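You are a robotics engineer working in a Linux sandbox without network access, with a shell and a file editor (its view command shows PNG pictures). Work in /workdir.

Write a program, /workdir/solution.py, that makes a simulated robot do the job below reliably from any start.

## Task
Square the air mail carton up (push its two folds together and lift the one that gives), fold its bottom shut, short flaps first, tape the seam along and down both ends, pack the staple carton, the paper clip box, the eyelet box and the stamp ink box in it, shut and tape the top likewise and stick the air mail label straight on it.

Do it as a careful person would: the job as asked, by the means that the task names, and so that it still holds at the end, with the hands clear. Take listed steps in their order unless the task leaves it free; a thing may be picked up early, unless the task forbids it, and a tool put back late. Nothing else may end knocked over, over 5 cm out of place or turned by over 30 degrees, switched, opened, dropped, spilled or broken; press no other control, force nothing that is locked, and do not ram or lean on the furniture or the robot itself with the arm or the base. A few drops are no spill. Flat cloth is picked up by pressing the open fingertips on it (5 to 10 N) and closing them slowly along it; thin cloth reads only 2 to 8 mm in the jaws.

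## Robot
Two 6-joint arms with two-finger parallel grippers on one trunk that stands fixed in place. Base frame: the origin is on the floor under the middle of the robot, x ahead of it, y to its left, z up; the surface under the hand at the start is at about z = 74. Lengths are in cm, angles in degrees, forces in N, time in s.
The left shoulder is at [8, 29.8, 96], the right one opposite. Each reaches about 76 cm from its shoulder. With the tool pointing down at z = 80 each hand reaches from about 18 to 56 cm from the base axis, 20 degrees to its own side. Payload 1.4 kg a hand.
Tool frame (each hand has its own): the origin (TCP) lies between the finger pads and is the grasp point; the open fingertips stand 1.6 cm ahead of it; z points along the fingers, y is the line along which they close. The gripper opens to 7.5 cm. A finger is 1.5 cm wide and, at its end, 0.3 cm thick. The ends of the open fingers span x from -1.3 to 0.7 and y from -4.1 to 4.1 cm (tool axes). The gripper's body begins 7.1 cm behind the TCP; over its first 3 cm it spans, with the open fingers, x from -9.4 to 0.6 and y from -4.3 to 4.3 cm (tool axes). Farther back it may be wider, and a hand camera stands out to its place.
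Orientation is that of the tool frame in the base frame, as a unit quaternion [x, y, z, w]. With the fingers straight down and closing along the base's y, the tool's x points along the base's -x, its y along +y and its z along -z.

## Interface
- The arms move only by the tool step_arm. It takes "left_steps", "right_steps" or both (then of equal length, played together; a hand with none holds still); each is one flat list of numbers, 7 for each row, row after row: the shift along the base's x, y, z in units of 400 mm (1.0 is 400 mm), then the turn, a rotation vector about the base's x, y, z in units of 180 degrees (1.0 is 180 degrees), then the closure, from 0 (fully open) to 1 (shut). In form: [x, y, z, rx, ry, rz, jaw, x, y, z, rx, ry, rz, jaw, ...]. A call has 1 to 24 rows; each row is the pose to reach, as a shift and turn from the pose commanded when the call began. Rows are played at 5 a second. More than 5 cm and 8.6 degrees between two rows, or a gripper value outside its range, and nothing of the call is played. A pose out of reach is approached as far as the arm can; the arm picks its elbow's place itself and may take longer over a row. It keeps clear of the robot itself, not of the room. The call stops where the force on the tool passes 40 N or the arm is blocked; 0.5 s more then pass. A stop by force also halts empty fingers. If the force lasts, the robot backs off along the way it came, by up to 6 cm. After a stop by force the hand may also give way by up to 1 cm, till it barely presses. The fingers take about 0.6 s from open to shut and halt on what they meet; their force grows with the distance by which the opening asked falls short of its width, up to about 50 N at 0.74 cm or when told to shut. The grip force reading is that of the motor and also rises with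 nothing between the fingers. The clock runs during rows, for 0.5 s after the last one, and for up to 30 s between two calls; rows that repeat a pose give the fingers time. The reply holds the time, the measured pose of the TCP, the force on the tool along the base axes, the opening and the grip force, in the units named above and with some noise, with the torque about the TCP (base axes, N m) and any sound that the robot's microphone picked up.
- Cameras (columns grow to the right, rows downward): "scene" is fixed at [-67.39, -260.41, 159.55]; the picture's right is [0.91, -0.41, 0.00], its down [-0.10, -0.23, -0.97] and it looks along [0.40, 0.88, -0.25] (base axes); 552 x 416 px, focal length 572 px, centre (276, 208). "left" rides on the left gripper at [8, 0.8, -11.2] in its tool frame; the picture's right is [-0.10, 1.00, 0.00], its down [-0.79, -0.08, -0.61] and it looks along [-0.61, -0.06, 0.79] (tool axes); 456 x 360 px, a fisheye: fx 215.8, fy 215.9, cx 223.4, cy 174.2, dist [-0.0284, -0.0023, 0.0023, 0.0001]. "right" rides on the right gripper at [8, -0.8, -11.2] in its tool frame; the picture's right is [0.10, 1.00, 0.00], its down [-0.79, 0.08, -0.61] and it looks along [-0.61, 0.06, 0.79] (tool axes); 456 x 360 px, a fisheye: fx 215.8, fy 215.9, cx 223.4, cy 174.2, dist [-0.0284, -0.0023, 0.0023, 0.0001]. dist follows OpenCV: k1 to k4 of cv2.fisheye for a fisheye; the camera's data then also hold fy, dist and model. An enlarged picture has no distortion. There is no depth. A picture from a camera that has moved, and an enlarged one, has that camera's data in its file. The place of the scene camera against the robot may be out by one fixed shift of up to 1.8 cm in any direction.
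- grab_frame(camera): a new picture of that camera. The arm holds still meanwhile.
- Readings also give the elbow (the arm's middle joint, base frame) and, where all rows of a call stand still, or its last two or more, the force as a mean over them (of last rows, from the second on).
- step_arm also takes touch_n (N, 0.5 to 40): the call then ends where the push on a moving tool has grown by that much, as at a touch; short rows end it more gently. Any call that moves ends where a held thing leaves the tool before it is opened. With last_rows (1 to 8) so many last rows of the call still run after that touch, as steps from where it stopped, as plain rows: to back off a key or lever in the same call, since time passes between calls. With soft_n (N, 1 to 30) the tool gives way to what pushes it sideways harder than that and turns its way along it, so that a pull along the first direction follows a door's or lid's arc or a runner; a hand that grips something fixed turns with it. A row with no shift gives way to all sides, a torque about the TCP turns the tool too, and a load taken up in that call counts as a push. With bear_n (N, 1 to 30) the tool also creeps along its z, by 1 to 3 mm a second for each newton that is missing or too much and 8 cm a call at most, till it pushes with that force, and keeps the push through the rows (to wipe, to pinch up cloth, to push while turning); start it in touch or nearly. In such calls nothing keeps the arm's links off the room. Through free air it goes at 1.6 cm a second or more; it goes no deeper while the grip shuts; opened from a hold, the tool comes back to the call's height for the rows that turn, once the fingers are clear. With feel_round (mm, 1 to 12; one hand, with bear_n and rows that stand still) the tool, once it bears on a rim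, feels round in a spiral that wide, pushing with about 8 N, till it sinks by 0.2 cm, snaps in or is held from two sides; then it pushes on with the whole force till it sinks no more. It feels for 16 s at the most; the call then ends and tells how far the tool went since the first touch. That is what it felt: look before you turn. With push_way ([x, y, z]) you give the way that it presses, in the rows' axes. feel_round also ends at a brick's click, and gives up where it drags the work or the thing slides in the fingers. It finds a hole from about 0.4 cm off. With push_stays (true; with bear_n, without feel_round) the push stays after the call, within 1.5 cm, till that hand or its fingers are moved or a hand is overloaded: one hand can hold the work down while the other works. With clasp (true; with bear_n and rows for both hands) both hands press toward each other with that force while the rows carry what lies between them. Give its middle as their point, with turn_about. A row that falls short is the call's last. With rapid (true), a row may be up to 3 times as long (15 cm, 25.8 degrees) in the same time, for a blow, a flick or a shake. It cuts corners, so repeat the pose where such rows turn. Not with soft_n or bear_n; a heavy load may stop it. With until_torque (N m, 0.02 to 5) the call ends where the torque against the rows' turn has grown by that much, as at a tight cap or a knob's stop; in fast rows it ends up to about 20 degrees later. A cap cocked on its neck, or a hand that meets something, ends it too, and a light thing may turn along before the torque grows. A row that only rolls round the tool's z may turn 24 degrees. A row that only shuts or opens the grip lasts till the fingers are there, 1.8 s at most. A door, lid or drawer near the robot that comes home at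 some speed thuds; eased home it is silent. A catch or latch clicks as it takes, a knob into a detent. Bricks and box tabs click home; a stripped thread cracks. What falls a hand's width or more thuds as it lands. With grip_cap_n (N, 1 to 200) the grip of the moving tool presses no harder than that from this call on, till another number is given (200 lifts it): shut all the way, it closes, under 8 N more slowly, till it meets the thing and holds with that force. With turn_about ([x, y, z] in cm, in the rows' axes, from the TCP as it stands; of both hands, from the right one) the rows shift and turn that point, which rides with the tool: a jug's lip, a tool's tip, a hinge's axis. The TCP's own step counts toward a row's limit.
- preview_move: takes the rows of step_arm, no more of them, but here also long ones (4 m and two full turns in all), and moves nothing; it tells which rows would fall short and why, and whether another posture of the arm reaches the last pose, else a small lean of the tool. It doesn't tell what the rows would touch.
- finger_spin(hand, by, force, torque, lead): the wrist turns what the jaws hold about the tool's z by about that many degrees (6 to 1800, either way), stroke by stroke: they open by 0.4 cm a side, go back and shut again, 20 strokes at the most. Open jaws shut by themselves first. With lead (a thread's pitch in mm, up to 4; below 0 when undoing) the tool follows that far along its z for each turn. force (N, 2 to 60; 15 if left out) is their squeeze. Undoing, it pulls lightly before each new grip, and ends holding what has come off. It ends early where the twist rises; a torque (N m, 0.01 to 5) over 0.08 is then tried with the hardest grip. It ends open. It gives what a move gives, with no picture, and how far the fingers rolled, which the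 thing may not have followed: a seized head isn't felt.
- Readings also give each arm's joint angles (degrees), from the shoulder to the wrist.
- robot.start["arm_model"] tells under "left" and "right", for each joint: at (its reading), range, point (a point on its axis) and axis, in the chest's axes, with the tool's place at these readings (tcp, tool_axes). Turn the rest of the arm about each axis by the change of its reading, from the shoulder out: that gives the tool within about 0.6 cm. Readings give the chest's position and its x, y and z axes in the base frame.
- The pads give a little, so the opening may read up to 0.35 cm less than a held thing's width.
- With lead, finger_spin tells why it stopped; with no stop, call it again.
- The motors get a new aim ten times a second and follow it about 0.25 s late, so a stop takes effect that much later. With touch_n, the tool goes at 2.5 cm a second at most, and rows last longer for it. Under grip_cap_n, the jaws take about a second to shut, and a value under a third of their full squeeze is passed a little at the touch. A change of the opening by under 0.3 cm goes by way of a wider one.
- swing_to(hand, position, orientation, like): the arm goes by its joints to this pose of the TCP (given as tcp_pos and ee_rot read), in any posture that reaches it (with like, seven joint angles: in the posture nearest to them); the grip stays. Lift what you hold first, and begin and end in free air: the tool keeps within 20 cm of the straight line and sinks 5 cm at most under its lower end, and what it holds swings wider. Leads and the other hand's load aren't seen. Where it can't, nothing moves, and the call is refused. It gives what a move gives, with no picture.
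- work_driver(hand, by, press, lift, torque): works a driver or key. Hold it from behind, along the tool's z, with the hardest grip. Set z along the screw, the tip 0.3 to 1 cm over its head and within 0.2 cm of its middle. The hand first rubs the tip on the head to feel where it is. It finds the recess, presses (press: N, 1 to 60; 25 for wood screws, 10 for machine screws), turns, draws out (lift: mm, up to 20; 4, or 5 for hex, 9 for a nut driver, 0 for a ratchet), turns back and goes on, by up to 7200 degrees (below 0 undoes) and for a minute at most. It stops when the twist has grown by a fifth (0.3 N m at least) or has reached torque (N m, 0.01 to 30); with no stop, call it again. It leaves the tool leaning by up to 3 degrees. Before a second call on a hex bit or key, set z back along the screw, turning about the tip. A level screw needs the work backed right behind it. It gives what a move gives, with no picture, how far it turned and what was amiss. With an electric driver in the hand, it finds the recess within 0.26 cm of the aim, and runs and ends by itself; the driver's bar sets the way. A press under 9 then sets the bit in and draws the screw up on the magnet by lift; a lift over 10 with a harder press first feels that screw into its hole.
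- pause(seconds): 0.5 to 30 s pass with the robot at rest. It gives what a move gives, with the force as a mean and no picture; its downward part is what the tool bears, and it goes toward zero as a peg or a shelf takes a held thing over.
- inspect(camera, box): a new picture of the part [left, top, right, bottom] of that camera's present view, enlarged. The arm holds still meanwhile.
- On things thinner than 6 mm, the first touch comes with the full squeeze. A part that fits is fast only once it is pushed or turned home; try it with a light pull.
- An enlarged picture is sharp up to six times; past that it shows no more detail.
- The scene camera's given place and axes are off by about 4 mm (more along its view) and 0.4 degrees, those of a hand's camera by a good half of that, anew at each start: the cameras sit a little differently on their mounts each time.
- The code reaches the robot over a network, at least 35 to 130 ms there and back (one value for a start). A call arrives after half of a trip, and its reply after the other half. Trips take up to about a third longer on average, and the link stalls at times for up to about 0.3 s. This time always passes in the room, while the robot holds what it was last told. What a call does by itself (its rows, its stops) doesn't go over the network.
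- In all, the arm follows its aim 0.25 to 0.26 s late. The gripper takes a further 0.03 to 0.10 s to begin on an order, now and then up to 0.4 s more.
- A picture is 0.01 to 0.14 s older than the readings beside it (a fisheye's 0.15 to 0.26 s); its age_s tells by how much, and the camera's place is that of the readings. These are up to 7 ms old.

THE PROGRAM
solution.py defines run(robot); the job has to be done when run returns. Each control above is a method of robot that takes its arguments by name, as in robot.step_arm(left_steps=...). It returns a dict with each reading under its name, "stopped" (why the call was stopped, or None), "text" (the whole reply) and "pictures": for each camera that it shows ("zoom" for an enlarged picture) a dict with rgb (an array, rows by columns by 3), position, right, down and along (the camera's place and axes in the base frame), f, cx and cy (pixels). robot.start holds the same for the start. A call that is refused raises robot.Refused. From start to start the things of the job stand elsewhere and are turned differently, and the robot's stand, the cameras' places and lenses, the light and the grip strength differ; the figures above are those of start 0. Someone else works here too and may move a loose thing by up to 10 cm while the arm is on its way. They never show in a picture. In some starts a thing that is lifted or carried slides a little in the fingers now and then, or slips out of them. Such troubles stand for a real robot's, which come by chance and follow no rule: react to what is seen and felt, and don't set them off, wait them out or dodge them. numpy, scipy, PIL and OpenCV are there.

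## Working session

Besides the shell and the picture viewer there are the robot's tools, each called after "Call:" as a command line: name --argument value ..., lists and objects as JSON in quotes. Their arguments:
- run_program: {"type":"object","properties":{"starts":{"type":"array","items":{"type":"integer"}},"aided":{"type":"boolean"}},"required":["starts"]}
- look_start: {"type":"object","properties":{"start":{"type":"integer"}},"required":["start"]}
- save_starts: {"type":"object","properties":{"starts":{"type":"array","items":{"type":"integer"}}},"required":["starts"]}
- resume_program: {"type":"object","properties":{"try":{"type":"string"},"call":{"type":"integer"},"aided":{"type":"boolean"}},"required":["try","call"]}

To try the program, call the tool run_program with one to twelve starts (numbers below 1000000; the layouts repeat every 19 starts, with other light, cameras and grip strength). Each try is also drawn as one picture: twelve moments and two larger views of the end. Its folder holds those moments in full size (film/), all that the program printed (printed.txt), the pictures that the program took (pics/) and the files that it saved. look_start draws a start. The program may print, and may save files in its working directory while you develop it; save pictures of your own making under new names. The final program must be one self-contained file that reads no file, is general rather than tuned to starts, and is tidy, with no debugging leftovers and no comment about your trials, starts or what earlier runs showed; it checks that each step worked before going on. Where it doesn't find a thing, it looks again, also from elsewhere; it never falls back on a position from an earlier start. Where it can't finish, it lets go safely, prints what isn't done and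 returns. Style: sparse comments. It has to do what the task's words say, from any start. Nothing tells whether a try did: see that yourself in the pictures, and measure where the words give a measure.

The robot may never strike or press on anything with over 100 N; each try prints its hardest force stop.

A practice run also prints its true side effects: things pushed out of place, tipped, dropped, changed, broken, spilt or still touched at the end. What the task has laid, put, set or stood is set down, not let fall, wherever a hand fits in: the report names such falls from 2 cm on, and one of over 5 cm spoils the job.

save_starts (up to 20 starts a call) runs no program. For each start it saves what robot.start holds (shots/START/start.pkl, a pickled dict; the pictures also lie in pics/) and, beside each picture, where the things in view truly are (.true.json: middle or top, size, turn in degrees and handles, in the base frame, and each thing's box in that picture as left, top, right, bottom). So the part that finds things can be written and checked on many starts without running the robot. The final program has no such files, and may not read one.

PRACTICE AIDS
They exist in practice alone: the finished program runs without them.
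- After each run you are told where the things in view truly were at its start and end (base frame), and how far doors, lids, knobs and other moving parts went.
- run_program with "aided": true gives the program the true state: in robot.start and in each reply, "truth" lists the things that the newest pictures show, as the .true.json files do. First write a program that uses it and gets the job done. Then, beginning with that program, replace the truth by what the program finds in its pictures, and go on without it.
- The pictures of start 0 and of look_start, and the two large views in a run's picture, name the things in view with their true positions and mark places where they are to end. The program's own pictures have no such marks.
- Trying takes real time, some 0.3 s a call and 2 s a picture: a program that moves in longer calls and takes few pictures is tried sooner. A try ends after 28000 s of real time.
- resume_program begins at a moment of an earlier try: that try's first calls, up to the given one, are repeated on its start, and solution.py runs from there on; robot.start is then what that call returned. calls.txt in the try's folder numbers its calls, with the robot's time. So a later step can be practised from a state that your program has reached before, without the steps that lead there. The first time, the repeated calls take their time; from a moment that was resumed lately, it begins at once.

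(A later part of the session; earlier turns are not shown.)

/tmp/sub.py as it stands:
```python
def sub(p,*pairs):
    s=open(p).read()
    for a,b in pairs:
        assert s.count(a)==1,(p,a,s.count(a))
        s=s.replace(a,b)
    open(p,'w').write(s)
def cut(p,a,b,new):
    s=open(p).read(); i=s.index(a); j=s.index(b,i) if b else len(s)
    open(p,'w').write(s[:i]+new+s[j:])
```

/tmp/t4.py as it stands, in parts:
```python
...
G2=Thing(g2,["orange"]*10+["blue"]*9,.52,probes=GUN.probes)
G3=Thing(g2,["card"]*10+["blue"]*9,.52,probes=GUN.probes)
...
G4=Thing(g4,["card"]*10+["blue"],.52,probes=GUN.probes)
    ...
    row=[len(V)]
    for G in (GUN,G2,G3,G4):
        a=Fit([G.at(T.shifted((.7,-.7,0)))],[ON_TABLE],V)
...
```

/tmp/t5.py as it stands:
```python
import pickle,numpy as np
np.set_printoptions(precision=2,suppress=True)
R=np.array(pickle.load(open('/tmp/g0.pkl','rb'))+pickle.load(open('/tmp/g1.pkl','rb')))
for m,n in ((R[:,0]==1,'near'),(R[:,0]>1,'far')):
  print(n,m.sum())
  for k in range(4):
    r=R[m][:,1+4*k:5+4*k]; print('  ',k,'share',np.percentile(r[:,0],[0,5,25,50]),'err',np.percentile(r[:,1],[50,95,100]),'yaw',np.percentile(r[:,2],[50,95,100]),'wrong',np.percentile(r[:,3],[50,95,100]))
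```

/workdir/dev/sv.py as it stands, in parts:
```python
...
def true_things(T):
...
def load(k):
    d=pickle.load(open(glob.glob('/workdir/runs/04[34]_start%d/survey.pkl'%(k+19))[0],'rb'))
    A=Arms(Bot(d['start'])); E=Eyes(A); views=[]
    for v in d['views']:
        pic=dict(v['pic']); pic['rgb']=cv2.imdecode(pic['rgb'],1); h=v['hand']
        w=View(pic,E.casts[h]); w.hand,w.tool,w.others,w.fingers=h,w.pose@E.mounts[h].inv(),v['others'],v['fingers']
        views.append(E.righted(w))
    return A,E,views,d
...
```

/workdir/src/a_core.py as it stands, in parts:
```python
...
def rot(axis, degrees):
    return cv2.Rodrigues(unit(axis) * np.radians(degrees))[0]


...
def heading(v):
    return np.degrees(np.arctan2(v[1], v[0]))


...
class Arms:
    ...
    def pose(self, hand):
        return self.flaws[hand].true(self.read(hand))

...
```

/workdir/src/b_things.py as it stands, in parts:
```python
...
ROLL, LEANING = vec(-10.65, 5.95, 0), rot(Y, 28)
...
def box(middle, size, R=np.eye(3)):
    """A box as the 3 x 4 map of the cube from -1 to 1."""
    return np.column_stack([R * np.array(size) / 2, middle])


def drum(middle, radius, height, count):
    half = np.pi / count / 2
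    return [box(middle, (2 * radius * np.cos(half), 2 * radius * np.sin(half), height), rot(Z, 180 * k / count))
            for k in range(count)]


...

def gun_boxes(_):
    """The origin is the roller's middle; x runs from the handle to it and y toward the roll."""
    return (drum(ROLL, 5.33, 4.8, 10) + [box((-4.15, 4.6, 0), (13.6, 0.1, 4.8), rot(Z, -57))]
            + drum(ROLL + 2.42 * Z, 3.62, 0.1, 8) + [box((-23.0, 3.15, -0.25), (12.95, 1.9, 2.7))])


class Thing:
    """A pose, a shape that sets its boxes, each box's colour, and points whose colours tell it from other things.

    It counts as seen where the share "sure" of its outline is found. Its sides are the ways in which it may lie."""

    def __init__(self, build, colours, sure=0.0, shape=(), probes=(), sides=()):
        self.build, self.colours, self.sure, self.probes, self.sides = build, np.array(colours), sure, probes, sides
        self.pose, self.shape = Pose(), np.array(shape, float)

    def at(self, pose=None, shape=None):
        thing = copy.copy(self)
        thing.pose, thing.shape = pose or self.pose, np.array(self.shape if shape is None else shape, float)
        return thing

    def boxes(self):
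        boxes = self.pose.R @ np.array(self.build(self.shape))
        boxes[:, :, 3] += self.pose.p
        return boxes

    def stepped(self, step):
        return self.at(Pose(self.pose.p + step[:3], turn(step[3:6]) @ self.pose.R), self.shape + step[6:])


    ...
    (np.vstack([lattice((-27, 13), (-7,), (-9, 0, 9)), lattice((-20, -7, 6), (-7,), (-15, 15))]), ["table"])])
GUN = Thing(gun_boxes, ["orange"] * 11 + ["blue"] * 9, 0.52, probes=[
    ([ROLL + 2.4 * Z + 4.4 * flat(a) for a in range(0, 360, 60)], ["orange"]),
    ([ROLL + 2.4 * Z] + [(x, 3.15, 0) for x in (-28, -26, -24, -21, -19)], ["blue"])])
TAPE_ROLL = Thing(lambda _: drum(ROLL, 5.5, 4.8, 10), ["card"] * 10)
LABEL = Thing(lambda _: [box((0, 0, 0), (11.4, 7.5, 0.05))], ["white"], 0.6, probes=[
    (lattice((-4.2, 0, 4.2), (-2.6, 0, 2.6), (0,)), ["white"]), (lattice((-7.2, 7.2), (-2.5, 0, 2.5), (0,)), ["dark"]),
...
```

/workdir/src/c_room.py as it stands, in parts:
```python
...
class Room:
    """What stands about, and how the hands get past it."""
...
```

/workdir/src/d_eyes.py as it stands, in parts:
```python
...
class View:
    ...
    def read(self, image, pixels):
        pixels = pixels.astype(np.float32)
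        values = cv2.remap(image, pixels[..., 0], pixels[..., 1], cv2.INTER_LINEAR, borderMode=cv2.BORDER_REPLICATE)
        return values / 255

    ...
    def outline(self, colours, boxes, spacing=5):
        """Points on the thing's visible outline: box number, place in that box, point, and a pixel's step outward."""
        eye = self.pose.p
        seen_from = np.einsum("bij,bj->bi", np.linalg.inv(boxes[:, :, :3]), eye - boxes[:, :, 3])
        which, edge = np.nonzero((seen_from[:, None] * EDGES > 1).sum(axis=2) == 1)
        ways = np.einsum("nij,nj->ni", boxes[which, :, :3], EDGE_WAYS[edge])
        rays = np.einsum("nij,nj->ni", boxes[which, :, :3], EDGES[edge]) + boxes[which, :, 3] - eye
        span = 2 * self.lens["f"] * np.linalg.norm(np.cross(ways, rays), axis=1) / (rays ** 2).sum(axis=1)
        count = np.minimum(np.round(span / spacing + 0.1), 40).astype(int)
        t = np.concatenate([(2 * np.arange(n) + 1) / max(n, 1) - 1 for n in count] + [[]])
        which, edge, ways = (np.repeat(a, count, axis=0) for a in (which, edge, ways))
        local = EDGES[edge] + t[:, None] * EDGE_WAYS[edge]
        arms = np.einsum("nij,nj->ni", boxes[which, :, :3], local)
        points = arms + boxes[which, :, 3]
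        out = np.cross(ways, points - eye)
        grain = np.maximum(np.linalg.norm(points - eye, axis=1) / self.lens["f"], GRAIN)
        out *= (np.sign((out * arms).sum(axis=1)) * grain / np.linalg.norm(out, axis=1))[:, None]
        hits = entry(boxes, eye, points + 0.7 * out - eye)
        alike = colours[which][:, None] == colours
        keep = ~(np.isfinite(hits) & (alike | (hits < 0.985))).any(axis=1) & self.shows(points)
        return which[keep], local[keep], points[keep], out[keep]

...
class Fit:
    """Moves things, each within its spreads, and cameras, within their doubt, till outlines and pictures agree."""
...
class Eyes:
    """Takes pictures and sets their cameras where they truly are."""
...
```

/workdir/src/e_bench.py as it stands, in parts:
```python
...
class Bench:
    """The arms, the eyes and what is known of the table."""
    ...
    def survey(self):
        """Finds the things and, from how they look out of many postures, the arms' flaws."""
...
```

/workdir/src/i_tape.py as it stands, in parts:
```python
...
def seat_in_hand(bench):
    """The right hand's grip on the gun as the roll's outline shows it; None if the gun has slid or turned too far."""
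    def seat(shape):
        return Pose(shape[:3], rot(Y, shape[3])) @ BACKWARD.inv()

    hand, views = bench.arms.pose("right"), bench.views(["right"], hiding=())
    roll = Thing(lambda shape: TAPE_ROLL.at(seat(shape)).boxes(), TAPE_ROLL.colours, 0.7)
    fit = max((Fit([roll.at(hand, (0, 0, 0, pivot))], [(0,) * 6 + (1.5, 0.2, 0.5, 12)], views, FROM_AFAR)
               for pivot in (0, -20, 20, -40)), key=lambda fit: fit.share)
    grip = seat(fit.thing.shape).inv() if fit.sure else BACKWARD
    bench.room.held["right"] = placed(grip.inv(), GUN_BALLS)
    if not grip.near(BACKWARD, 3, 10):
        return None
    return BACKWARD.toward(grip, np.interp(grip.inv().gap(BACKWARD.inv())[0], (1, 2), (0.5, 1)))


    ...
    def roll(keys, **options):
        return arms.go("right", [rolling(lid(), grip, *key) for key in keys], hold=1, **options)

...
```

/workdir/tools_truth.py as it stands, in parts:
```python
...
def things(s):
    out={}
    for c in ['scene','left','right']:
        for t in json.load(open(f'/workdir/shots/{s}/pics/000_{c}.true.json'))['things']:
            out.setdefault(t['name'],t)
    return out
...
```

```bash
cd /workdir; python3 - <<'E'
s=open('/tmp/t4.py').read()
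s=s.replace('for G in (GUN,G2,G3,G4):','for G in (Thing(g4,["orange"]*10+["blue"],.5),G4,Thing(lambda _:drum(ROLL,5.5,4.8,10)+gun_boxes(0)[-1:],["card"]*10+["blue"],.5),Thing(lambda _:drum(ROLL,5.5,4.8,10)+[box((-23.0, 3.15, -0.25), (12.95, 2.15, 2.7))],["card"]*10+["blue"],.5)):')
open('/tmp/t4.py','w').write(s)
E
export OMP_NUM_THREADS=1 OPENBLAS_NUM_THREADS=1;(python3 /tmp/t4.py 0 & python3 /tmp/t4.py 1; wait); python3 /tmp/t5.py; ls dev/*.py | tr '\n' ' '
```

```text
near 191
   0 share [0.09 0.26 0.45 0.52] err [0.5  0.81 1.02] yaw [0.8  2.09 2.71] wrong [0. 0. 0.]
   1 share [0.16 0.28 0.5  0.57] err [0.51 0.83 1.1 ] yaw [0.75 1.66 2.15] wrong [0. 0. 0.]
   2 share [0.15 0.29 0.52 0.61] err [0.44 0.73 0.9 ] yaw [0.52 1.47 2.05] wrong [0. 0. 0.]
   3 share [0.12 0.23 0.36 0.51] err [0.38 0.71 0.9 ] yaw [0.39 1.21 2.22] wrong [0. 0. 0.]
far 32
   0 share [0.36 0.41 0.5  0.53] err [0.36 0.77 0.8 ] yaw [0.53 2.49 3.16] wrong [0. 0. 0.]
   1 share [0.42 0.46 0.51 0.62] err [0.48 0.94 0.96] yaw [0.63 1.6  2.49] wrong [0. 0. 0.]
   2 share [0.43 0.47 0.54 0.62] err [0.34 0.74 0.76] yaw [0.41 1.41 1.59] wrong [0. 0. 0.]
   3 share [0.38 0.43 0.5  0.58] err [0.38 0.86 0.88] yaw [0.96 2.01 2.18] wrong [0. 0. 0.]
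dev/bench1.py dev/cal1.py dev/cal2.py dev/cal3.py dev/cal4.py dev/cal5.py dev/cal6.py dev/cal7.py dev/calib_load.py dev/clasp2.py dev/clasp_search.py dev/colours.py dev/colours2.py dev/colours3.py dev/colours4.py dev/dry.py dev/e1.py dev/e10.py dev/e11.py dev/e12.py dev/e13.py dev/e14.py dev/e15.py dev/e16.py dev/e17.py dev/e18.py dev/e19.py dev/e2.py dev/e20.py dev/e21.py dev/e22.py dev/e3.py dev/e30.py dev/e4.py dev/e5.py dev/e6.py dev/e7.py dev/e8.py dev/e9.py dev/fake.py dev/geo.py dev/gun2.py dev/gun_geo.py dev/gun_search.py dev/kin.py dev/layouts.py dev/lib1.py dev/lib2.py dev/ov.py dev/ov2.py dev/pack2.py dev/pack3.py dev/pack4.py dev/pack_search.py dev/r1.py dev/r2.py dev/r3.py dev/r4.py dev/spin_search.py dev/survey_design.py dev/sv.py dev/tables.py dev/tape2.py dev/tape_search.py dev/tp.py dev/turns.py dev/walls.py 
```

```bash
cd /workdir; cat > /tmp/t6.py <<'E'
exec(open('/workdir/dev/sv.py').read())
for k in map(int,sys.argv[1:]):
    A,E,V,d=load(k); b=Bench.__new__(Bench); b.arms,b.eyes,b.room=A,E,Room(A); b.things=b.room.things
    it=iter(range(99)); b.look_from=lambda place: V[2*(next(it)%8):][:2]
    FS=[]; _f=Eyes.calibrate
    def cal(s,*a): f=_f(s,*a); FS.append(f); return f
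    Eyes.calibrate=cal
    try: b.survey()
    except Failed as e: print(k,'FAILED',np.array(FS[-1].shares)); continue
    finally: Eyes.calibrate=_f
    T=true_things(d['truth']) if isinstance(d['truth'],dict) else None
    e=[np.linalg.norm((b.things[n].pose@p-T[n].pose@p)[:2]) for n,p in (('gun',(-20,3,0)),('label',(0,0,0)),('staple carton',(0,0,0)),('eyelet box',(0,0,0))) if n in T]
    print(k,len(FS),np.array(FS[-1].shares)[:4],np.array(e))
E
export OMP_NUM_THREADS=1 OPENBLAS_NUM_THREADS=1; (python3 /tmp/t6.py $(seq 0 9) > /tmp/a0.txt 2>&1 & python3 /tmp/t6.py $(seq 10 18) > /tmp/b0.txt 2>&1; wait)
python3 - <<'E'
exec(open('/tmp/sub.py').read())
cut('src/b_things.py','def gun_boxes','class Thing','''def gun_boxes(_):
    """Roll, handle and nose. The origin is the roller's middle; x runs from the handle to it and y toward the roll."""
    return drum(ROLL, 5.5, 4.8, 10) + [box((-23.0, 3.15, -0.25), (12.95, 1.9, 2.7)), box((-4, 2.8, 0), (11, 3, 4.8), rot(Z, -35))]


''')
sub('src/b_things.py',('GUN = Thing(gun_boxes, ["orange"] * 11 + ["blue"] * 9, 0.52, probes=[','GUN = Thing(gun_boxes, ["card"] * 10 + ["blue"], 0.25, probes=['),
('TAPE_ROLL = Thing(lambda _: drum(ROLL, 5.5, 4.8, 10), ["card"] * 10)\n',''),
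('''    """A pose, a shape that sets its boxes, each box's colour, and points whose colours tell it from other things.

    It counts as seen where the share "sure" of its outline is found.''','''    """A pose, a shape that sets its boxes, the first boxes' colours, and points whose colours tell it from other things.

    It counts as seen where the share "sure" of each colour's outline is found.'''))
sub('src/d_eyes.py',('''        eye = self.pose.p
        seen_from''','''        eye, boxes = self.pose.p, boxes[:len(colours)]
        seen_from'''))
sub('src/i_tape.py',('Thing(lambda shape: TAPE_ROLL.at(seat(shape)).boxes(), TAPE_ROLL.colours, 0.7)','Thing(lambda shape: GUN.at(seat(shape)).boxes(), GUN.colours[:-1], 0.7)'))
E
grep -n "TAPE_ROLL" src/*; (python3 /tmp/t6.py $(seq 0 9) > /tmp/a.txt 2>&1 & python3 /tmp/t6.py $(seq 10 18) > /tmp/b.txt 2>&1; wait); paste <(cat /tmp/a0.txt /tmp/b0.txt) <(cat /tmp/a.txt /tmp/b.txt)
```

```text
0 2 [0.93 0.64 0.87 0.55] [0.16 0.18 0.41 0.54]	0 2 [0.93 0.77 0.87 0.55] [0.14 0.2  0.4  0.52]
1 2 [0.89 0.52 0.86 0.55] [0.27 0.36 0.52 0.26]	1 2 [0.89 0.72 0.87 0.55] [0.23 0.47 0.57 0.26]
2 2 [0.92 0.63 0.89 0.52] [0.27 0.44 0.51 0.31]	2 2 [0.91 0.77 0.9  0.52] [0.22 0.47 0.47 0.3 ]
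3 2 [0.93 0.63 0.86 0.54] [0.51 0.67 0.27 0.45]	3 2 [0.93 0.75 0.82 0.53] [0.44 0.66 0.24 0.42]
4 2 [0.96 0.59 0.92 0.53] [0.23 0.35 0.71 0.58]	4 2 [0.96 0.68 0.89 0.53] [0.22 0.47 0.69 0.56]
5 2 [0.91 0.64 0.88 0.53] [0.21 0.27 0.56 0.27]	5 2 [0.92 0.64 0.86 0.53] [0.2  0.21 0.59 0.27]
6 2 [0.94 0.58 0.89 0.58] [0.29 0.4  0.49 0.51]	6 2 [0.95 0.66 0.89 0.58] [0.24 0.36 0.49 0.52]
7 2 [0.94 0.61 0.87 0.57] [0.26 0.59 0.34 0.23]	7 2 [0.93 0.63 0.87 0.57] [0.27 0.64 0.38 0.25]
8 2 [0.96 0.6  0.81 0.55] [0.51 0.49 0.65 0.25]	8 2 [0.95 0.75 0.81 0.54] [0.47 0.47 0.62 0.24]
9 2 [0.94 0.56 0.72 0.55] [0.12 0.39 0.35 0.14]	9 2 [0.94 0.68 0.71 0.55] [0.07 0.47 0.35 0.14]
10 2 [0.96 0.62 0.85 0.51] [0.13 0.14 0.81 0.4 ]	10 2 [0.97 0.75 0.87 0.51] [0.09 0.21 0.78 0.37]
11 2 [0.95 0.55 0.78 0.56] [0.39 0.73 0.23 0.25]	11 FAILED [0.96 0.09 0.14 0.56 0.76 0.62 0.85 0.76]
12 2 [0.94 0.63 0.88 0.57] [0.26 0.31 0.51 0.37]	12 2 [0.93 0.76 0.9  0.57] [0.2  0.44 0.47 0.34]
13 2 [0.95 0.72 0.9  0.59] [0.16 0.35 0.28 0.38]	13 2 [0.95 0.79 0.9  0.59] [0.15 0.36 0.27 0.35]
14 2 [0.95 0.58 0.81 0.56] [0.34 0.27 0.63 0.68]	14 2 [0.95 0.73 0.82 0.56] [0.33 0.23 0.57 0.66]
15 2 [0.93 0.62 0.83 0.59] [0.28 0.23 0.52 0.37]	15 2 [0.93 0.7  0.83 0.59] [0.22 0.29 0.49 0.36]
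16 2 [0.93 0.64 0.86 0.48] [0.24 0.18 0.36 0.61]	16 2 [0.93 0.68 0.84 0.48] [0.2  0.18 0.34 0.6 ]
17 2 [0.9  0.64 0.82 0.53] [0.16 0.74 0.14 0.15]	17 2 [0.89 0.67 0.81 0.53] [0.18 0.84 0.14 0.15]
18 2 [0.92 0.62 0.82 0.54] [0.13 0.41 0.32 0.14]	18 2 [0.92 0.75 0.81 0.54] [0.04 0.4  0.31 0.12]
```

```bash
cd /workdir; cat > /tmp/t7.py <<'E'
exec(open('/workdir/dev/sv.py').read())
A,E,V,d=load(11); b=Bench.__new__(Bench); b.arms,b.eyes,b.room=A,E,Room(A); b.things=b.room.things
it=iter(range(99)); b.look_from=lambda place: V[2*(next(it)%8):][:2]
T=true_things(d['truth']); print(T['gun'].pose.p,heading(T['gun'].pose.R[:,0]),T['label'].pose.p)
_i=Fit.__init__
def ini(s,things,*a,**k):
    _i(s,things,*a,**k)
    if len(things[0].colours)==11 or things[0].sure==.6 or len(things)>1: print(len(things),things[0].pose.p,round(heading(things[0].pose.R[:,0])),'->',s.thing.pose.p,round(heading(s.thing.pose.R[:,0])),np.array(s.shares),s.count)
Fit.__init__=ini
try: b.survey()
except Failed: pass
E
python3 /tmp/t7.py | head -16
```

```text
[ 44.85 -39.34  76.9 ] 10.0 [ 43.5 -50.   81.5]
1 [ 44.  -27.5  76.9] 36 -> [ 44.42 -23.38  76.9 ] 44 [0.13] 40
1 [ 36.5 -18.5  76.9] 60 -> [ 44.04 -22.2   76.9 ] 48 [0.12] 38
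1 [ 42.5 -21.5  76.9] 48 -> [ 44.18 -22.59  76.9 ] 47 [0.13] 42
1 [ 43.  -50.5  81.5] 0 -> [ 43.07 -50.63  81.5 ] 0 [0.81] 76
1 [46.  14.  81.5] -40 -> [45.39 12.55 81.5 ] -76 [0.13] 26
1 [44.5  2.  81.5] -80 -> [44.77  2.83 81.5 ] -69 [0.13] 25
8 [29.68  1.69 81.38] 90 -> [29.85  1.74 81.38] 90 [0.95 0.08 0.78 0.56 0.75 0.61 0.84 0.76] 1167
1 [ 44.  -27.5  76.9] 36 -> [ 44.34 -23.06  76.9 ] 46 [0.14] 44
1 [ 36.5 -18.5  76.9] 60 -> [ 44.14 -23.01  76.9 ] 46 [0.13] 40
1 [ 42.5 -21.5  76.9] 48 -> [ 44.09 -22.56  76.9 ] 47 [0.14] 44
1 [ 43.  -50.5  81.5] 0 -> [ 43.   -50.55  81.5 ] 1 [0.8] 72
1 [46.  14.  81.5] -40 -> [45.81 13.12 81.5 ] -67 [0.09] 17
1 [44.5  2.  81.5] -80 -> [44.78  2.96 81.5 ] -68 [0.14] 27
8 [29.68  1.69 81.38] 90 -> [29.87  1.73 81.38] 90 [0.96 0.1  0.78 0.56 0.75 0.6  0.84 0.8 ] 1309
1 [ 44.  -27.5  76.9] 36 -> [ 44.55 -24.23  76.9 ] 40 [0.14] 45
```

```bash
cd /workdir && ls && wc -l src/*.py && cat src/d_eyes.py
```

```text
__pycache__
dev
dry.sh
final.sh
lg.sh
mk.sh
mont.py
pics
runs
shots
show.sh
solution.py
src
start0
tools_truth.py
   333 src/a_core.py
   104 src/b_things.py
   175 src/c_room.py
   283 src/d_eyes.py
   120 src/e_bench.py
   266 src/f_carry.py
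   232 src/g_carton.py
   138 src/h_fold.py
   160 src/i_tape.py
    79 src/j_pack.py
   125 src/k_label.py
    20 src/y_run.py
   282 src/z_dev.py
    14 src/zz_main.py
  2331 total


# ---------------------------------------------------------------- fitting things to pictures

EDGES = np.array([np.roll((0, a, b), k) for k in range(3) for a in (-1, 1) for b in (-1, 1)], float)
EDGE_WAYS = np.repeat(np.eye(3), 4, axis=0)
VIEW_DOUBT = vec(0.15, 0.15, 0.15, 0.25, 0.25, 0.25)
GRAIN = 0.12
FROM_AFAR = (30, 20, 14, 9, 6, 4, 3)


def shades(rgb):
    """Warmth, greenness and lightness of each pixel, as logarithms."""
    r, g, b = np.moveaxis(np.log(cv2.GaussianBlur(rgb.astype(np.float32), (0, 0), 0.8) + 6), 2, 0)
    return r - b, g - (r + b) / 2, (r + g + b) / 3


def colour_cast(rgb):
    warm, green, light = shades(rgb)
    cast = (-0.06, 0.02)
    for _ in range(3):
        grey = (np.abs(warm - cast[0]) < 0.17) & (np.abs(green - cast[1]) < 0.08) & (light > 3.3)
        weight = np.exp(light[grey]) ** 2
        cast = [np.average(shade[grey], weights=weight) for shade in (warm, green)]
    return cast


def entry(boxes, eye, rays):
    """How far along each ray each box begins; infinite where it is missed."""
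    inverse = np.linalg.inv(boxes[:, :, :3])
    start = np.einsum("bij,bj->bi", inverse, eye - boxes[:, :, 3])
    way = np.einsum("bij,nj->nbi", inverse, rays) + 1e-12
    near, far = (-np.sign(way) - start) / way, (np.sign(way) - start) / way
    near, far = near.max(axis=2), far.min(axis=2)
    return np.where((near < far) & (far > 0), near, np.inf)


class View:
    """A picture, its colour classes, its camera, and the balls that may hide things from it."""

    def __init__(self, picture, cast, balls=NOTHING):
        self.lens, self.balls = picture, balls
        self.pose = Pose(picture["position"], np.column_stack([picture[k] for k in ("right", "down", "along")]))
        self.rgb = picture["rgb"]
        warm, green, light = shades(picture["rgb"])
        warm, green = warm - cast[0], green - cast[1]
        table = (warm < -0.18) & (warm > -0.6) & (np.abs(green) < 0.1) & (light > 3.3)
        level = np.median(light[table]) if table.sum() > 300 else 4.4
        lit, plain = light > 2.9, np.abs(green) < 0.12
        self.masks = {"table": table & (light > level - 0.6),
                      "card": lit & (warm > 0.2) & (green < 0.06 + 0.2 * warm),
                      "orange": lit & (warm > 0.8) & (green > -0.08) & (green < 0.22 * warm),
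                      "yellow": (warm > 0.55) & (green > 0.25 * warm) & (light > level - 0.7),
                      "green": lit & (green > 0.16) & (warm < 0.15), "purple": lit & (green < -0.16) & (warm < 0.05),
                      "red": lit & (green < -0.16) & (warm > 0.35), "blue": lit & (warm < -0.62),
                      "white": (light > level + 0.2) & (np.abs(warm) < 0.35),
                      "dark": light < level + 0.2, "black": plain & (light < level - 0.45) & (np.abs(warm) < 0.16) | ~lit}
        self.masks = {name: mask * np.uint8(255) for name, mask in self.masks.items()}

    def pixels(self, points):
        x, y, z = np.moveaxis((points - self.pose.p) @ self.pose.R, -1, 0)
        lens = self.lens
        if lens.get("model") == "fisheye":
            r = np.hypot(x, y) + 1e-9
            angle = np.minimum(np.arctan2(r, z), 1.5)
            scale = angle * np.polyval([*lens["dist"][::-1], 1], angle ** 2) / r
        else:
            scale = 1 / np.maximum(z, 1e-3)
        return np.stack([lens["cx"] + lens["f"] * x * scale, lens["cy"] + lens["f"] * y * scale], -1)

    def rays(self, pixels):
        lens = self.lens
        xy = (np.array(pixels, float) - (lens["cx"], lens["cy"])) / lens["f"]
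        r = np.linalg.norm(xy, axis=-1, keepdims=True) + 1e-9
        angle = np.arctan(r)
        if lens.get("model") == "fisheye":
            for _ in range(4):
                angle = r / np.polyval([*lens["dist"][::-1], 1], angle ** 2)
        return np.concatenate([xy / r * np.sin(angle), np.cos(angle)], -1) @ self.pose.R.T

    def read(self, image, pixels):
        pixels = pixels.astype(np.float32)
        values = cv2.remap(image, pixels[..., 0], pixels[..., 1], cv2.INTER_LINEAR, borderMode=cv2.BORDER_REPLICATE)
        return values / 255

    def shows(self, points):
        """Which points lie in the picture with no part of the robot before them."""
        pixels, rays = self.pixels(points), points - self.pose.p
        depth = np.linalg.norm(rays, axis=1)
        inside = np.all((pixels > 2) & (pixels < np.array(self.rgb.shape[1::-1]) - 3), axis=1)
        if self.lens.get("model") == "fisheye":
            inside &= np.linalg.norm(pixels - (self.lens["cx"], self.lens["cy"]), axis=1) < 218
        offsets = self.balls[:, :3] - self.pose.p
        along = (rays / depth[:, None]) @ offsets.T
        hit = ((offsets ** 2).sum(axis=1) - along ** 2 < self.balls[:, 3] ** 2) & (along > 0) & (along < depth[:, None] + 1)
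        return inside & ~hit.any(axis=1)

    def outline(self, colours, boxes, spacing=5):
        """Points on the thing's visible outline: box number, place in that box, point, and a pixel's step outward."""
        eye, boxes = self.pose.p, boxes[:len(colours)]
        seen_from = np.einsum("bij,bj->bi", np.linalg.inv(boxes[:, :, :3]), eye - boxes[:, :, 3])
        which, edge = np.nonzero((seen_from[:, None] * EDGES > 1).sum(axis=2) == 1)
        ways = np.einsum("nij,nj->ni", boxes[which, :, :3], EDGE_WAYS[edge])
        rays = np.einsum("nij,nj->ni", boxes[which, :, :3], EDGES[edge]) + boxes[which, :, 3] - eye
        span = 2 * self.lens["f"] * np.linalg.norm(np.cross(ways, rays), axis=1) / (rays ** 2).sum(axis=1)
        count = np.minimum(np.round(span / spacing + 0.1), 40).astype(int)
        t = np.concatenate([(2 * np.arange(n) + 1) / max(n, 1) - 1 for n in count] + [[]])
        which, edge, ways = (np.repeat(a, count, axis=0) for a in (which, edge, ways))
        local = EDGES[edge] + t[:, None] * EDGE_WAYS[edge]
        arms = np.einsum("nij,nj->ni", boxes[which, :, :3], local)
        points = arms + boxes[which, :, 3]
        out = np.cross(ways, points - eye)
        grain = np.maximum(np.linalg.norm(points - eye, axis=1) / self.lens["f"], GRAIN)
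        out *= (np.sign((out * arms).sum(axis=1)) * grain / np.linalg.norm(out, axis=1))[:, None]
        hits = entry(boxes, eye, points + 0.7 * out - eye)
        alike = colours[which][:, None] == colours
        keep = ~(np.isfinite(hits) & (alike | (hits < 0.985))).any(axis=1) & self.shows(points)
        return which[keep], local[keep], points[keep], out[keep]

    def edges(self, colours, points, out, reach):
        """How many pixels outward each point's colour ends: very many if nowhere, not a number if it is hidden."""
        steps = np.arange(-reach - 4, reach + 5)
        pixels = self.pixels(points[:, None] + steps[:, None] * out[:, None])
        inside = np.zeros(pixels.shape[:2])
        for colour in set(colours):
            inside[colours == colour] = self.read(self.masks[colour], pixels[colours == colour])
        sums = np.cumsum(inside, axis=1)
        drop = (2 * sums[:, 3:-5] - sums[:, :-8] - sums[:, 6:-2]) / 3
        best = np.argmax(drop * (1 - 0.35 * np.abs(steps[4:-4]) / reach), axis=1)
        rows = np.arange(len(points))
        rgb = self.read(self.rgb, pixels)[rows[:, None], best[:, None] + np.arange(8)]
        near, far = rgb[:, :2].mean(axis=1), rgb[:, 6:].mean(axis=1)
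        share = np.einsum("nki,ni->nk", rgb[:, 1:7] - far[:, None], near - far) / (((near - far) ** 2).sum(axis=1)[:, None] + 1e-5)
        found = steps[4:-4][best] - 3.5 + np.clip(share, -0.2, 1.2).sum(axis=1)
        dark = self.read(self.masks["black"], pixels)[rows[:, None], best[:, None] + np.arange(5, 8)].mean(axis=1)
        hidden = (dark > 0.5) & (colours != "white") | ~self.shows(points + (found + 2)[:, None] * out)
        return np.where(drop[rows, best] < 0.55, 1e3, np.where(hidden, np.nan, found))

    def moved(self, by):
        view = copy.copy(self)
        view.pose = Pose(self.pose.p + by[:3], turn(by[3:]) @ self.pose.R)
        return view


class Fit:
    """Moves things, each within its spreads, and cameras, within their doubt, till outlines and pictures agree."""

    def __init__(self, things, spreads, views, reaches=(20, 14, 9, 6, 4, 3), doubt=None, twists=0):
        doubt = np.diag(np.tile(VIEW_DOUBT, len(views)) ** 2) if doubt is None else doubt
        spreads = [np.pad(np.array(s, float), (0, 6 + len(t.shape) - len(s))) for s, t in zip(spreads, things)]
        starts = np.cumsum([0] + [len(s) for s in spreads] + [6] * len(views))
        parts = [slice(a, b) for a, b in zip(starts, starts[1:])]
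        prior = block_diag(np.diag(np.maximum(np.concatenate(spreads), 1e-4) ** -2), np.linalg.inv(doubt))
        x = np.zeros(starts[-1])
        x[starts[len(things)]:] = twists
        for reach in reaches:
            rows, misses, owners, colours = [np.zeros((0, len(x)))], [[]], [[]], [np.zeros(0, str)]
            for i, first in enumerate(things):
                thing = first.stepped(x[parts[i]])
                boxes = thing.boxes()
                bends = {k: thing.stepped(np.eye(len(spreads[i]))[k]).boxes() - boxes
                         for k in np.flatnonzero(spreads[i]) if k > 5}
                for part, view in zip(parts[len(things):], views):
                    view = view.moved(x[part])
                    which, local, points, out = view.outline(thing.colours, boxes)
                    if len(which) < 4:
                        continue
                    miss = view.edges(thing.colours[which], points, out, reach)
                    normal, row = out / (out ** 2).sum(axis=1)[:, None], np.zeros((len(which), len(x)))
                    row[:, part] = -np.hstack([normal, np.radians(np.cross(points - view.pose.p, normal))])
                    row[:, starts[i]:starts[i] + 6] = np.hstack([normal, np.radians(np.cross(points - thing.pose.p, normal))])
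                    for k, bend in bends.items():
                        row[:, starts[i] + k] = np.einsum("ni,nij,nj->n", normal, bend[which], np.c_[local, np.ones(len(local))])
                    seen = np.isfinite(miss)
                    rows.append(row[seen])
                    misses.append(miss[seen])
                    owners.append(np.full(seen.sum(), i))
                    colours.append(thing.colours[which][seen])
            rows, misses, owners, colours = map(np.concatenate, (rows, misses, owners, colours))
            step = np.zeros(len(x))
            for slack in (1.2, 0.6, 0.35, 0.25):
                weights = 0.5 / (1 + ((misses - rows @ step) / max(slack * reach, 1.0)) ** 2) ** 2
                information = rows.T @ (rows * weights[:, None]) + prior
                step = np.linalg.solve(information, rows.T @ (weights * misses) - prior @ x)
            x = x + step
        close = np.abs(misses - rows @ step) < 1.5
        self.things = [thing.stepped(x[part]) for thing, part in zip(things, parts)]
        self.twists = x[starts[len(things)]:]
        self.errors = [np.sqrt(np.diag(np.linalg.inv(information)))[part] for part in parts[:len(things)]]
        self.counts = [close[owners == i].sum() for i in range(len(things))]
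        self.shares = [min(close[mine].sum() / (mine.sum() + 2) for mine in (owners == i) & (colours == np.unique(t.colours)[:, None]))
                       for i, t in enumerate(things)]
        self.thing, self.error, self.count, self.share = self.things[0], self.errors[0], self.counts[0], self.shares[0]
        self.sure = all(n >= 14 and share >= t.sure for t, n, share in zip(things, self.counts, self.shares))


def probed(views, spots, R, probes):
    """For each spot, how well all probes (points, colours) of a thing that stands there meet their colours."""
    score = np.zeros(len(spots))
    for view in views:
        shares = []
        for points, colours in probes:
            pixels = view.pixels(spots[:, None] + np.array(points, float) @ R.T)
            inside = np.all((pixels > 0) & (pixels < np.array(view.rgb.shape[1::-1]) - 1), axis=2)
            shares.append(np.mean(inside * np.max([view.read(view.masks[c], pixels) for c in colours], axis=0), axis=1))
        score += np.prod(shares, axis=0)
    return score


def find(thing, spread, views, radius, yaws, step=1.5, tries=3, doubt=None):
    """The best fit of the thing within the radius of its pose, turned by one of the yaws."""
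    marks = np.arange(-(radius // step), radius // step + 1) * step
    spots = thing.pose.p + [(x, y, 0) for x in marks for y in marks if np.hypot(x, y) <= radius]
    spots = spots[(spots[:, 0] > 10) & (spots[:, 0] < 95)]
    turns = [rot(Z, yaw) @ thing.pose.R for yaw in yaws]
    probes = thing.probes or [(np.concatenate([b[:, 3] + 0.7 * EDGES[::3] @ b[:, :3].T for b in thing.build(thing.shape)]),
                               thing.colours[:1])]
    if len(spots) > 400:
        spots = spots[np.argsort(-np.max([probed(views, spots, R, probes) for R in turns[::3]], axis=0))[:200]]
    scores = np.array([probed(views, spots, R, probes) for R in turns])
    fits = []
    for _ in range(tries):
        k, i = np.unravel_index(np.argmax(scores), scores.shape)
        fits.append(Fit([thing.at(Pose(spots[i], turns[k]))], [spread], views, doubt=doubt))
        scores[np.ix_(np.abs(wrap(np.array(yaws) - yaws[k])) < 25, np.linalg.norm(spots - spots[i], axis=1) < 4)] = -1e9
        if fits[-1].share > 0.85:
            break
    return max(fits, key=lambda fit: fit.count * fit.share)


def locate(thing, spread, views, radius, yaws):
    """The thing's fit where it should be, or else the best one round about, on whichever side it lies."""
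    fit = Fit([thing], [spread], views)
    if radius and not fit.sure:
        fit = find(thing, spread, views, radius, yaws)
    if fit.share > 0.75:
        return fit
    fits = [fit] + [find(side.at(fit.thing.pose), spread, views, 4, range(0, 180, 20), 1.0) for side in thing.sides]
    return max(fits, key=lambda fit: fit.count * fit.share * (1.15 if lies_flat(fit.thing) else 1)) if thing.sides else fit


class Eyes:
    """Takes pictures and sets their cameras where they truly are."""

    def __init__(self, arms):
        self.arms, pictures = arms, arms.robot.start["pictures"]
        self.casts = {camera: colour_cast(picture["rgb"]) for camera, picture in pictures.items()}
        self.mounts = {h: arms.read(h).inv() @ View(pictures[h], self.casts[h]).pose for h in HANDS}

    def view(self, hand, held=NOTHING):
        for _ in range(4):
            view = View(self.arms.robot.grab_frame(camera=hand)["pictures"][hand], self.casts[hand])
            view.hand, view.tool = hand, view.pose @ self.mounts[hand].inv()
            if view.tool.near(self.arms.read(hand), 0.3, 0.3):
                break
            self.arms.wait(0.7)
        other = arm_balls(OTHER[hand], self.arms.pose(OTHER[hand]), self.arms.width(OTHER[hand]))
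        view.others = np.vstack([other, held]) + (0, 0, 0, 1)
        view.fingers = hand_balls(hand, round(self.arms.width(hand), 1))[6:] + (0, 0, 0, 0.6)
        return self.righted(view)

    def righted(self, view):
        flaws, view = self.arms.flaws[view.hand], copy.copy(view)
        tool = flaws.true(view.tool)
        view.pose = tool @ self.mounts[view.hand] @ flaws.seat
        view.balls = np.vstack([placed(tool, view.fingers), view.others])
        return view

    def calibrate(self, things, spreads, views, reaches):
        """Fits the things together with both arms' flaws."""
        arms = self.arms
        known = np.concatenate([arms.flaws[h].values for h in HANDS])
        arms.flaws = {h: Flaws(h) for h in HANDS}
        views = [self.righted(view) for view in views]
        levers = np.vstack([np.kron([view.hand == h for h in HANDS], arms.flaws[view.hand].levers(view.tool, view.pose))
                            for view in views])
        variances = np.tile(Flaws.SPREAD, 2) ** 2
        doubt = levers * variances @ levers.T + 0.4 * np.diag(np.tile(VIEW_DOUBT, len(views)) ** 2)
        fit = Fit(things, spreads, views, reaches, doubt, levers @ known)
        values = variances * (levers.T @ np.linalg.solve(doubt, fit.twists))
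        arms.flaws = {h: Flaws(h, part) for h, part in zip(HANDS, np.split(values, 2))}
        arms.want = {h: arms.pose(h) for h in HANDS}
        return fit
```

```bash
cd /workdir && cat /tmp/t6.py; echo ------; cat /tmp/t7.py; echo ------; cat src/b_things.py; cat final.sh mk.sh dry.sh
```

```text
exec(open('/workdir/dev/sv.py').read())
for k in map(int,sys.argv[1:]):
    A,E,V,d=load(k); b=Bench.__new__(Bench); b.arms,b.eyes,b.room=A,E,Room(A); b.things=b.room.things
    it=iter(range(99)); b.look_from=lambda place: V[2*(next(it)%8):][:2]
    FS=[]; _f=Eyes.calibrate
    def cal(s,*a): f=_f(s,*a); FS.append(f); return f
    Eyes.calibrate=cal
    try: b.survey()
    except Failed as e: print(k,'FAILED',np.array(FS[-1].shares)); continue
    finally: Eyes.calibrate=_f
    T=true_things(d['truth']) if isinstance(d['truth'],dict) else None
    e=[np.linalg.norm((b.things[n].pose@p-T[n].pose@p)[:2]) for n,p in (('gun',(-20,3,0)),('label',(0,0,0)),('staple carton',(0,0,0)),('eyelet box',(0,0,0))) if n in T]
    print(k,len(FS),np.array(FS[-1].shares)[:4],np.array(e))
------
exec(open('/workdir/dev/sv.py').read())
A,E,V,d=load(11); b=Bench.__new__(Bench); b.arms,b.eyes,b.room=A,E,Room(A); b.things=b.room.things
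it=iter(range(99)); b.look_from=lambda place: V[2*(next(it)%8):][:2]
T=true_things(d['truth']); print(T['gun'].pose.p,heading(T['gun'].pose.R[:,0]),T['label'].pose.p)
_i=Fit.__init__
def ini(s,things,*a,**k):
    _i(s,things,*a,**k)
    if len(things[0].colours)==11 or things[0].sure==.6 or len(things)>1: print(len(things),things[0].pose.p,round(heading(things[0].pose.R[:,0])),'->',s.thing.pose.p,round(heading(s.thing.pose.R[:,0])),np.array(s.shares),s.count)
Fit.__init__=ini
try: b.survey()
except Failed: pass
------


# ---------------------------------------------------------------- the things, as sets of boxes

LENGTH, WIDTH, CARD, FLAP = 21.0, 14.0, 0.38, 7.1
ROLL, LEANING = vec(-10.65, 5.95, 0), rot(Y, 28)
BOXES = {"staple carton": ("green", (7.5, 4.5, 3.0)), "stamp ink box": ("purple", (8.5, 3.4, 3.4)),
         "paper clip box": ("red", (7.0, 5.0, 2.4)), "eyelet box": ("yellow", (5.5, 4.0, 2.8))}


def box(middle, size, R=np.eye(3)):
    """A box as the 3 x 4 map of the cube from -1 to 1."""
    return np.column_stack([R * np.array(size) / 2, middle])


def drum(middle, radius, height, count):
    half = np.pi / count / 2
    return [box(middle, (2 * radius * np.cos(half), 2 * radius * np.sin(half), height), rot(Z, 180 * k / count))
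            for k in range(count)]


def carton_boxes(shape):
    """x runs along the seam, z from the bottom to the top.

    Shape: the corners' angle, then the angles of the bottom and of the top flaps, long and short by turns."""
    a, b = vec(-LENGTH / 2, -WIDTH / 2, 0), vec(LENGTH / 2, -WIDTH / 2, 0)
    side = WIDTH * flat(180 - shape[0])
    corners = [a, b, b + side, a + side]
    boxes = []
    for k in range(4):
        along = corners[(k + 1) % 4] - corners[k]
        length = np.linalg.norm(along)
        along = along / length
        out, hinge = vec(along[1], -along[0], 0), 4.65 if k % 2 else 5.05
        middle = corners[k] + along * length / 2 + out * CARD / 2
        boxes.append(box(middle, (length + 0.3, CARD, 2 * hinge), np.column_stack([along, out, Z])))
        for up, angle in ((-Z, shape[1 + k]), (Z, shape[5 + k])):
            c, s = np.cos(np.radians(angle)), np.sin(np.radians(angle))
            way = c * up - s * out
            boxes.append(box(middle + hinge * up + way * FLAP / 2, (length - 0.2, CARD, FLAP),
                             np.column_stack([along, c * out + s * up, way])))
    return boxes


def gun_boxes(_):
    """Roll, handle and nose. The origin is the roller's middle; x runs from the handle to it and y toward the roll."""
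    return drum(ROLL, 5.5, 4.8, 10) + [box((-23.0, 3.15, -0.25), (12.95, 1.9, 2.7)), box((-4, 2.8, 0), (11, 3, 4.8), rot(Z, -35))]


class Thing:
    """A pose, a shape that sets its boxes, the first boxes' colours, and points whose colours tell it from other things.

    It counts as seen where the share "sure" of each colour's outline is found. Its sides are the ways in which it may lie."""

    def __init__(self, build, colours, sure=0.0, shape=(), probes=(), sides=()):
        self.build, self.colours, self.sure, self.probes, self.sides = build, np.array(colours), sure, probes, sides
        self.pose, self.shape = Pose(), np.array(shape, float)

    def at(self, pose=None, shape=None):
        thing = copy.copy(self)
        thing.pose, thing.shape = pose or self.pose, np.array(self.shape if shape is None else shape, float)
        return thing

    def boxes(self):
        boxes = self.pose.R @ np.array(self.build(self.shape))
        boxes[:, :, 3] += self.pose.p
        return boxes

    def stepped(self, step):
        return self.at(Pose(self.pose.p + step[:3], turn(step[3:6]) @ self.pose.R), self.shape + step[6:])


def lattice(xs, ys, zs):
    return np.array(list(itertools.product(xs, ys, zs)), float)


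def small_box(name):
    (colour, (length, width, height)), sides = BOXES[name], []
    for size in ((length, width, height), (length, height, width), (width, height, length)):
        sides.append(Thing(lambda shape: [box((0, 0, shape[2] / 2), shape)], [colour], 0.42, size,
                           [(lattice((-0.4, 0, 0.4), (-0.36, 0.36), (0.3, 0.8)) * size, [colour])], sides))
    return sides[0]


def lies_flat(small):
    return small.shape[2] <= small.shape[1] + 0.01


CARTON = Thing(carton_boxes, ["card"] * 12, 0.7, [90] + [0] * 8)
FLAT_CARTON = Thing(carton_boxes, ["card"] * 12, 0.7, [2] + [0] * 8, [
    (lattice((-22, -15, -7, 1, 8), (-6.3,), (-10, -7, 0, 7, 10)), ["card"]),
    (np.vstack([lattice((-27, 13), (-7,), (-9, 0, 9)), lattice((-20, -7, 6), (-7,), (-15, 15))]), ["table"])])
GUN = Thing(gun_boxes, ["card"] * 10 + ["blue"], 0.25, probes=[
    ([ROLL + 2.4 * Z + 4.4 * flat(a) for a in range(0, 360, 60)], ["orange"]),
    ([ROLL + 2.4 * Z] + [(x, 3.15, 0) for x in (-28, -26, -24, -21, -19)], ["blue"])])
LABEL = Thing(lambda _: [box((0, 0, 0), (11.4, 7.5, 0.05))], ["white"], 0.6, probes=[
    (lattice((-4.2, 0, 4.2), (-2.6, 0, 2.6), (0,)), ["white"]), (lattice((-7.2, 7.2), (-2.5, 0, 2.5), (0,)), ["dark"]),
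    (lattice((-4, 0, 4), (-5.2,), (0,)), ["dark"]), (lattice((-4, 0, 4), (5.2,), (0,)), ["dark"])])
FEEDER = Thing(lambda _: [box((2.6, 0, -3.6), (11.8, 12.0, 7.8))], ["black"])
POSTER = Thing(lambda _: [box(LEANING[:, 2] * 15.5, (0.3, 42.5, 31), LEANING)], ["white"], 0.42, probes=[
    (lattice((0,), (-19, -10, 0, 10, 19), (1.5, 8, 15)) @ LEANING.T, ["white", "card"]),
    (lattice((0,), (-12, -4, 4, 12), (6, 16, 24)) @ LEANING.T, ["card"]),
    (np.vstack([lattice((-2.5,), (-18, -6, 6, 18), (0,)), lattice((0,), (-24, 24), (0,))]), ["table"])])
POSTER_STAND = Thing(lambda _: [box((12, 0, 6), (11, 42.5, 12))], ["white"])
#!/bin/bash
cd /workdir; cat src/[a-y]*.py src/zz_main.py > solution.py; python3 -m py_compile solution.py && echo built final
#!/bin/bash
# usage: mk.sh files...  -> solution.py = src/[a-y]*.py + dev aids + the files
cd /workdir; cat src/[a-y]*.py src/z_dev.py "$@" > solution.py; python3 -m py_compile solution.py && echo built
#!/bin/bash
cd /workdir; export OMP_NUM_THREADS=1 OPENBLAS_NUM_THREADS=1
python3 dev/dry.py $1 $(seq 0 9) > /tmp/a.txt 2>&1 & python3 dev/dry.py $1 $(seq 10 18) > /tmp/b.txt 2>&1; wait; cat /tmp/a.txt /tmp/b.txt
```

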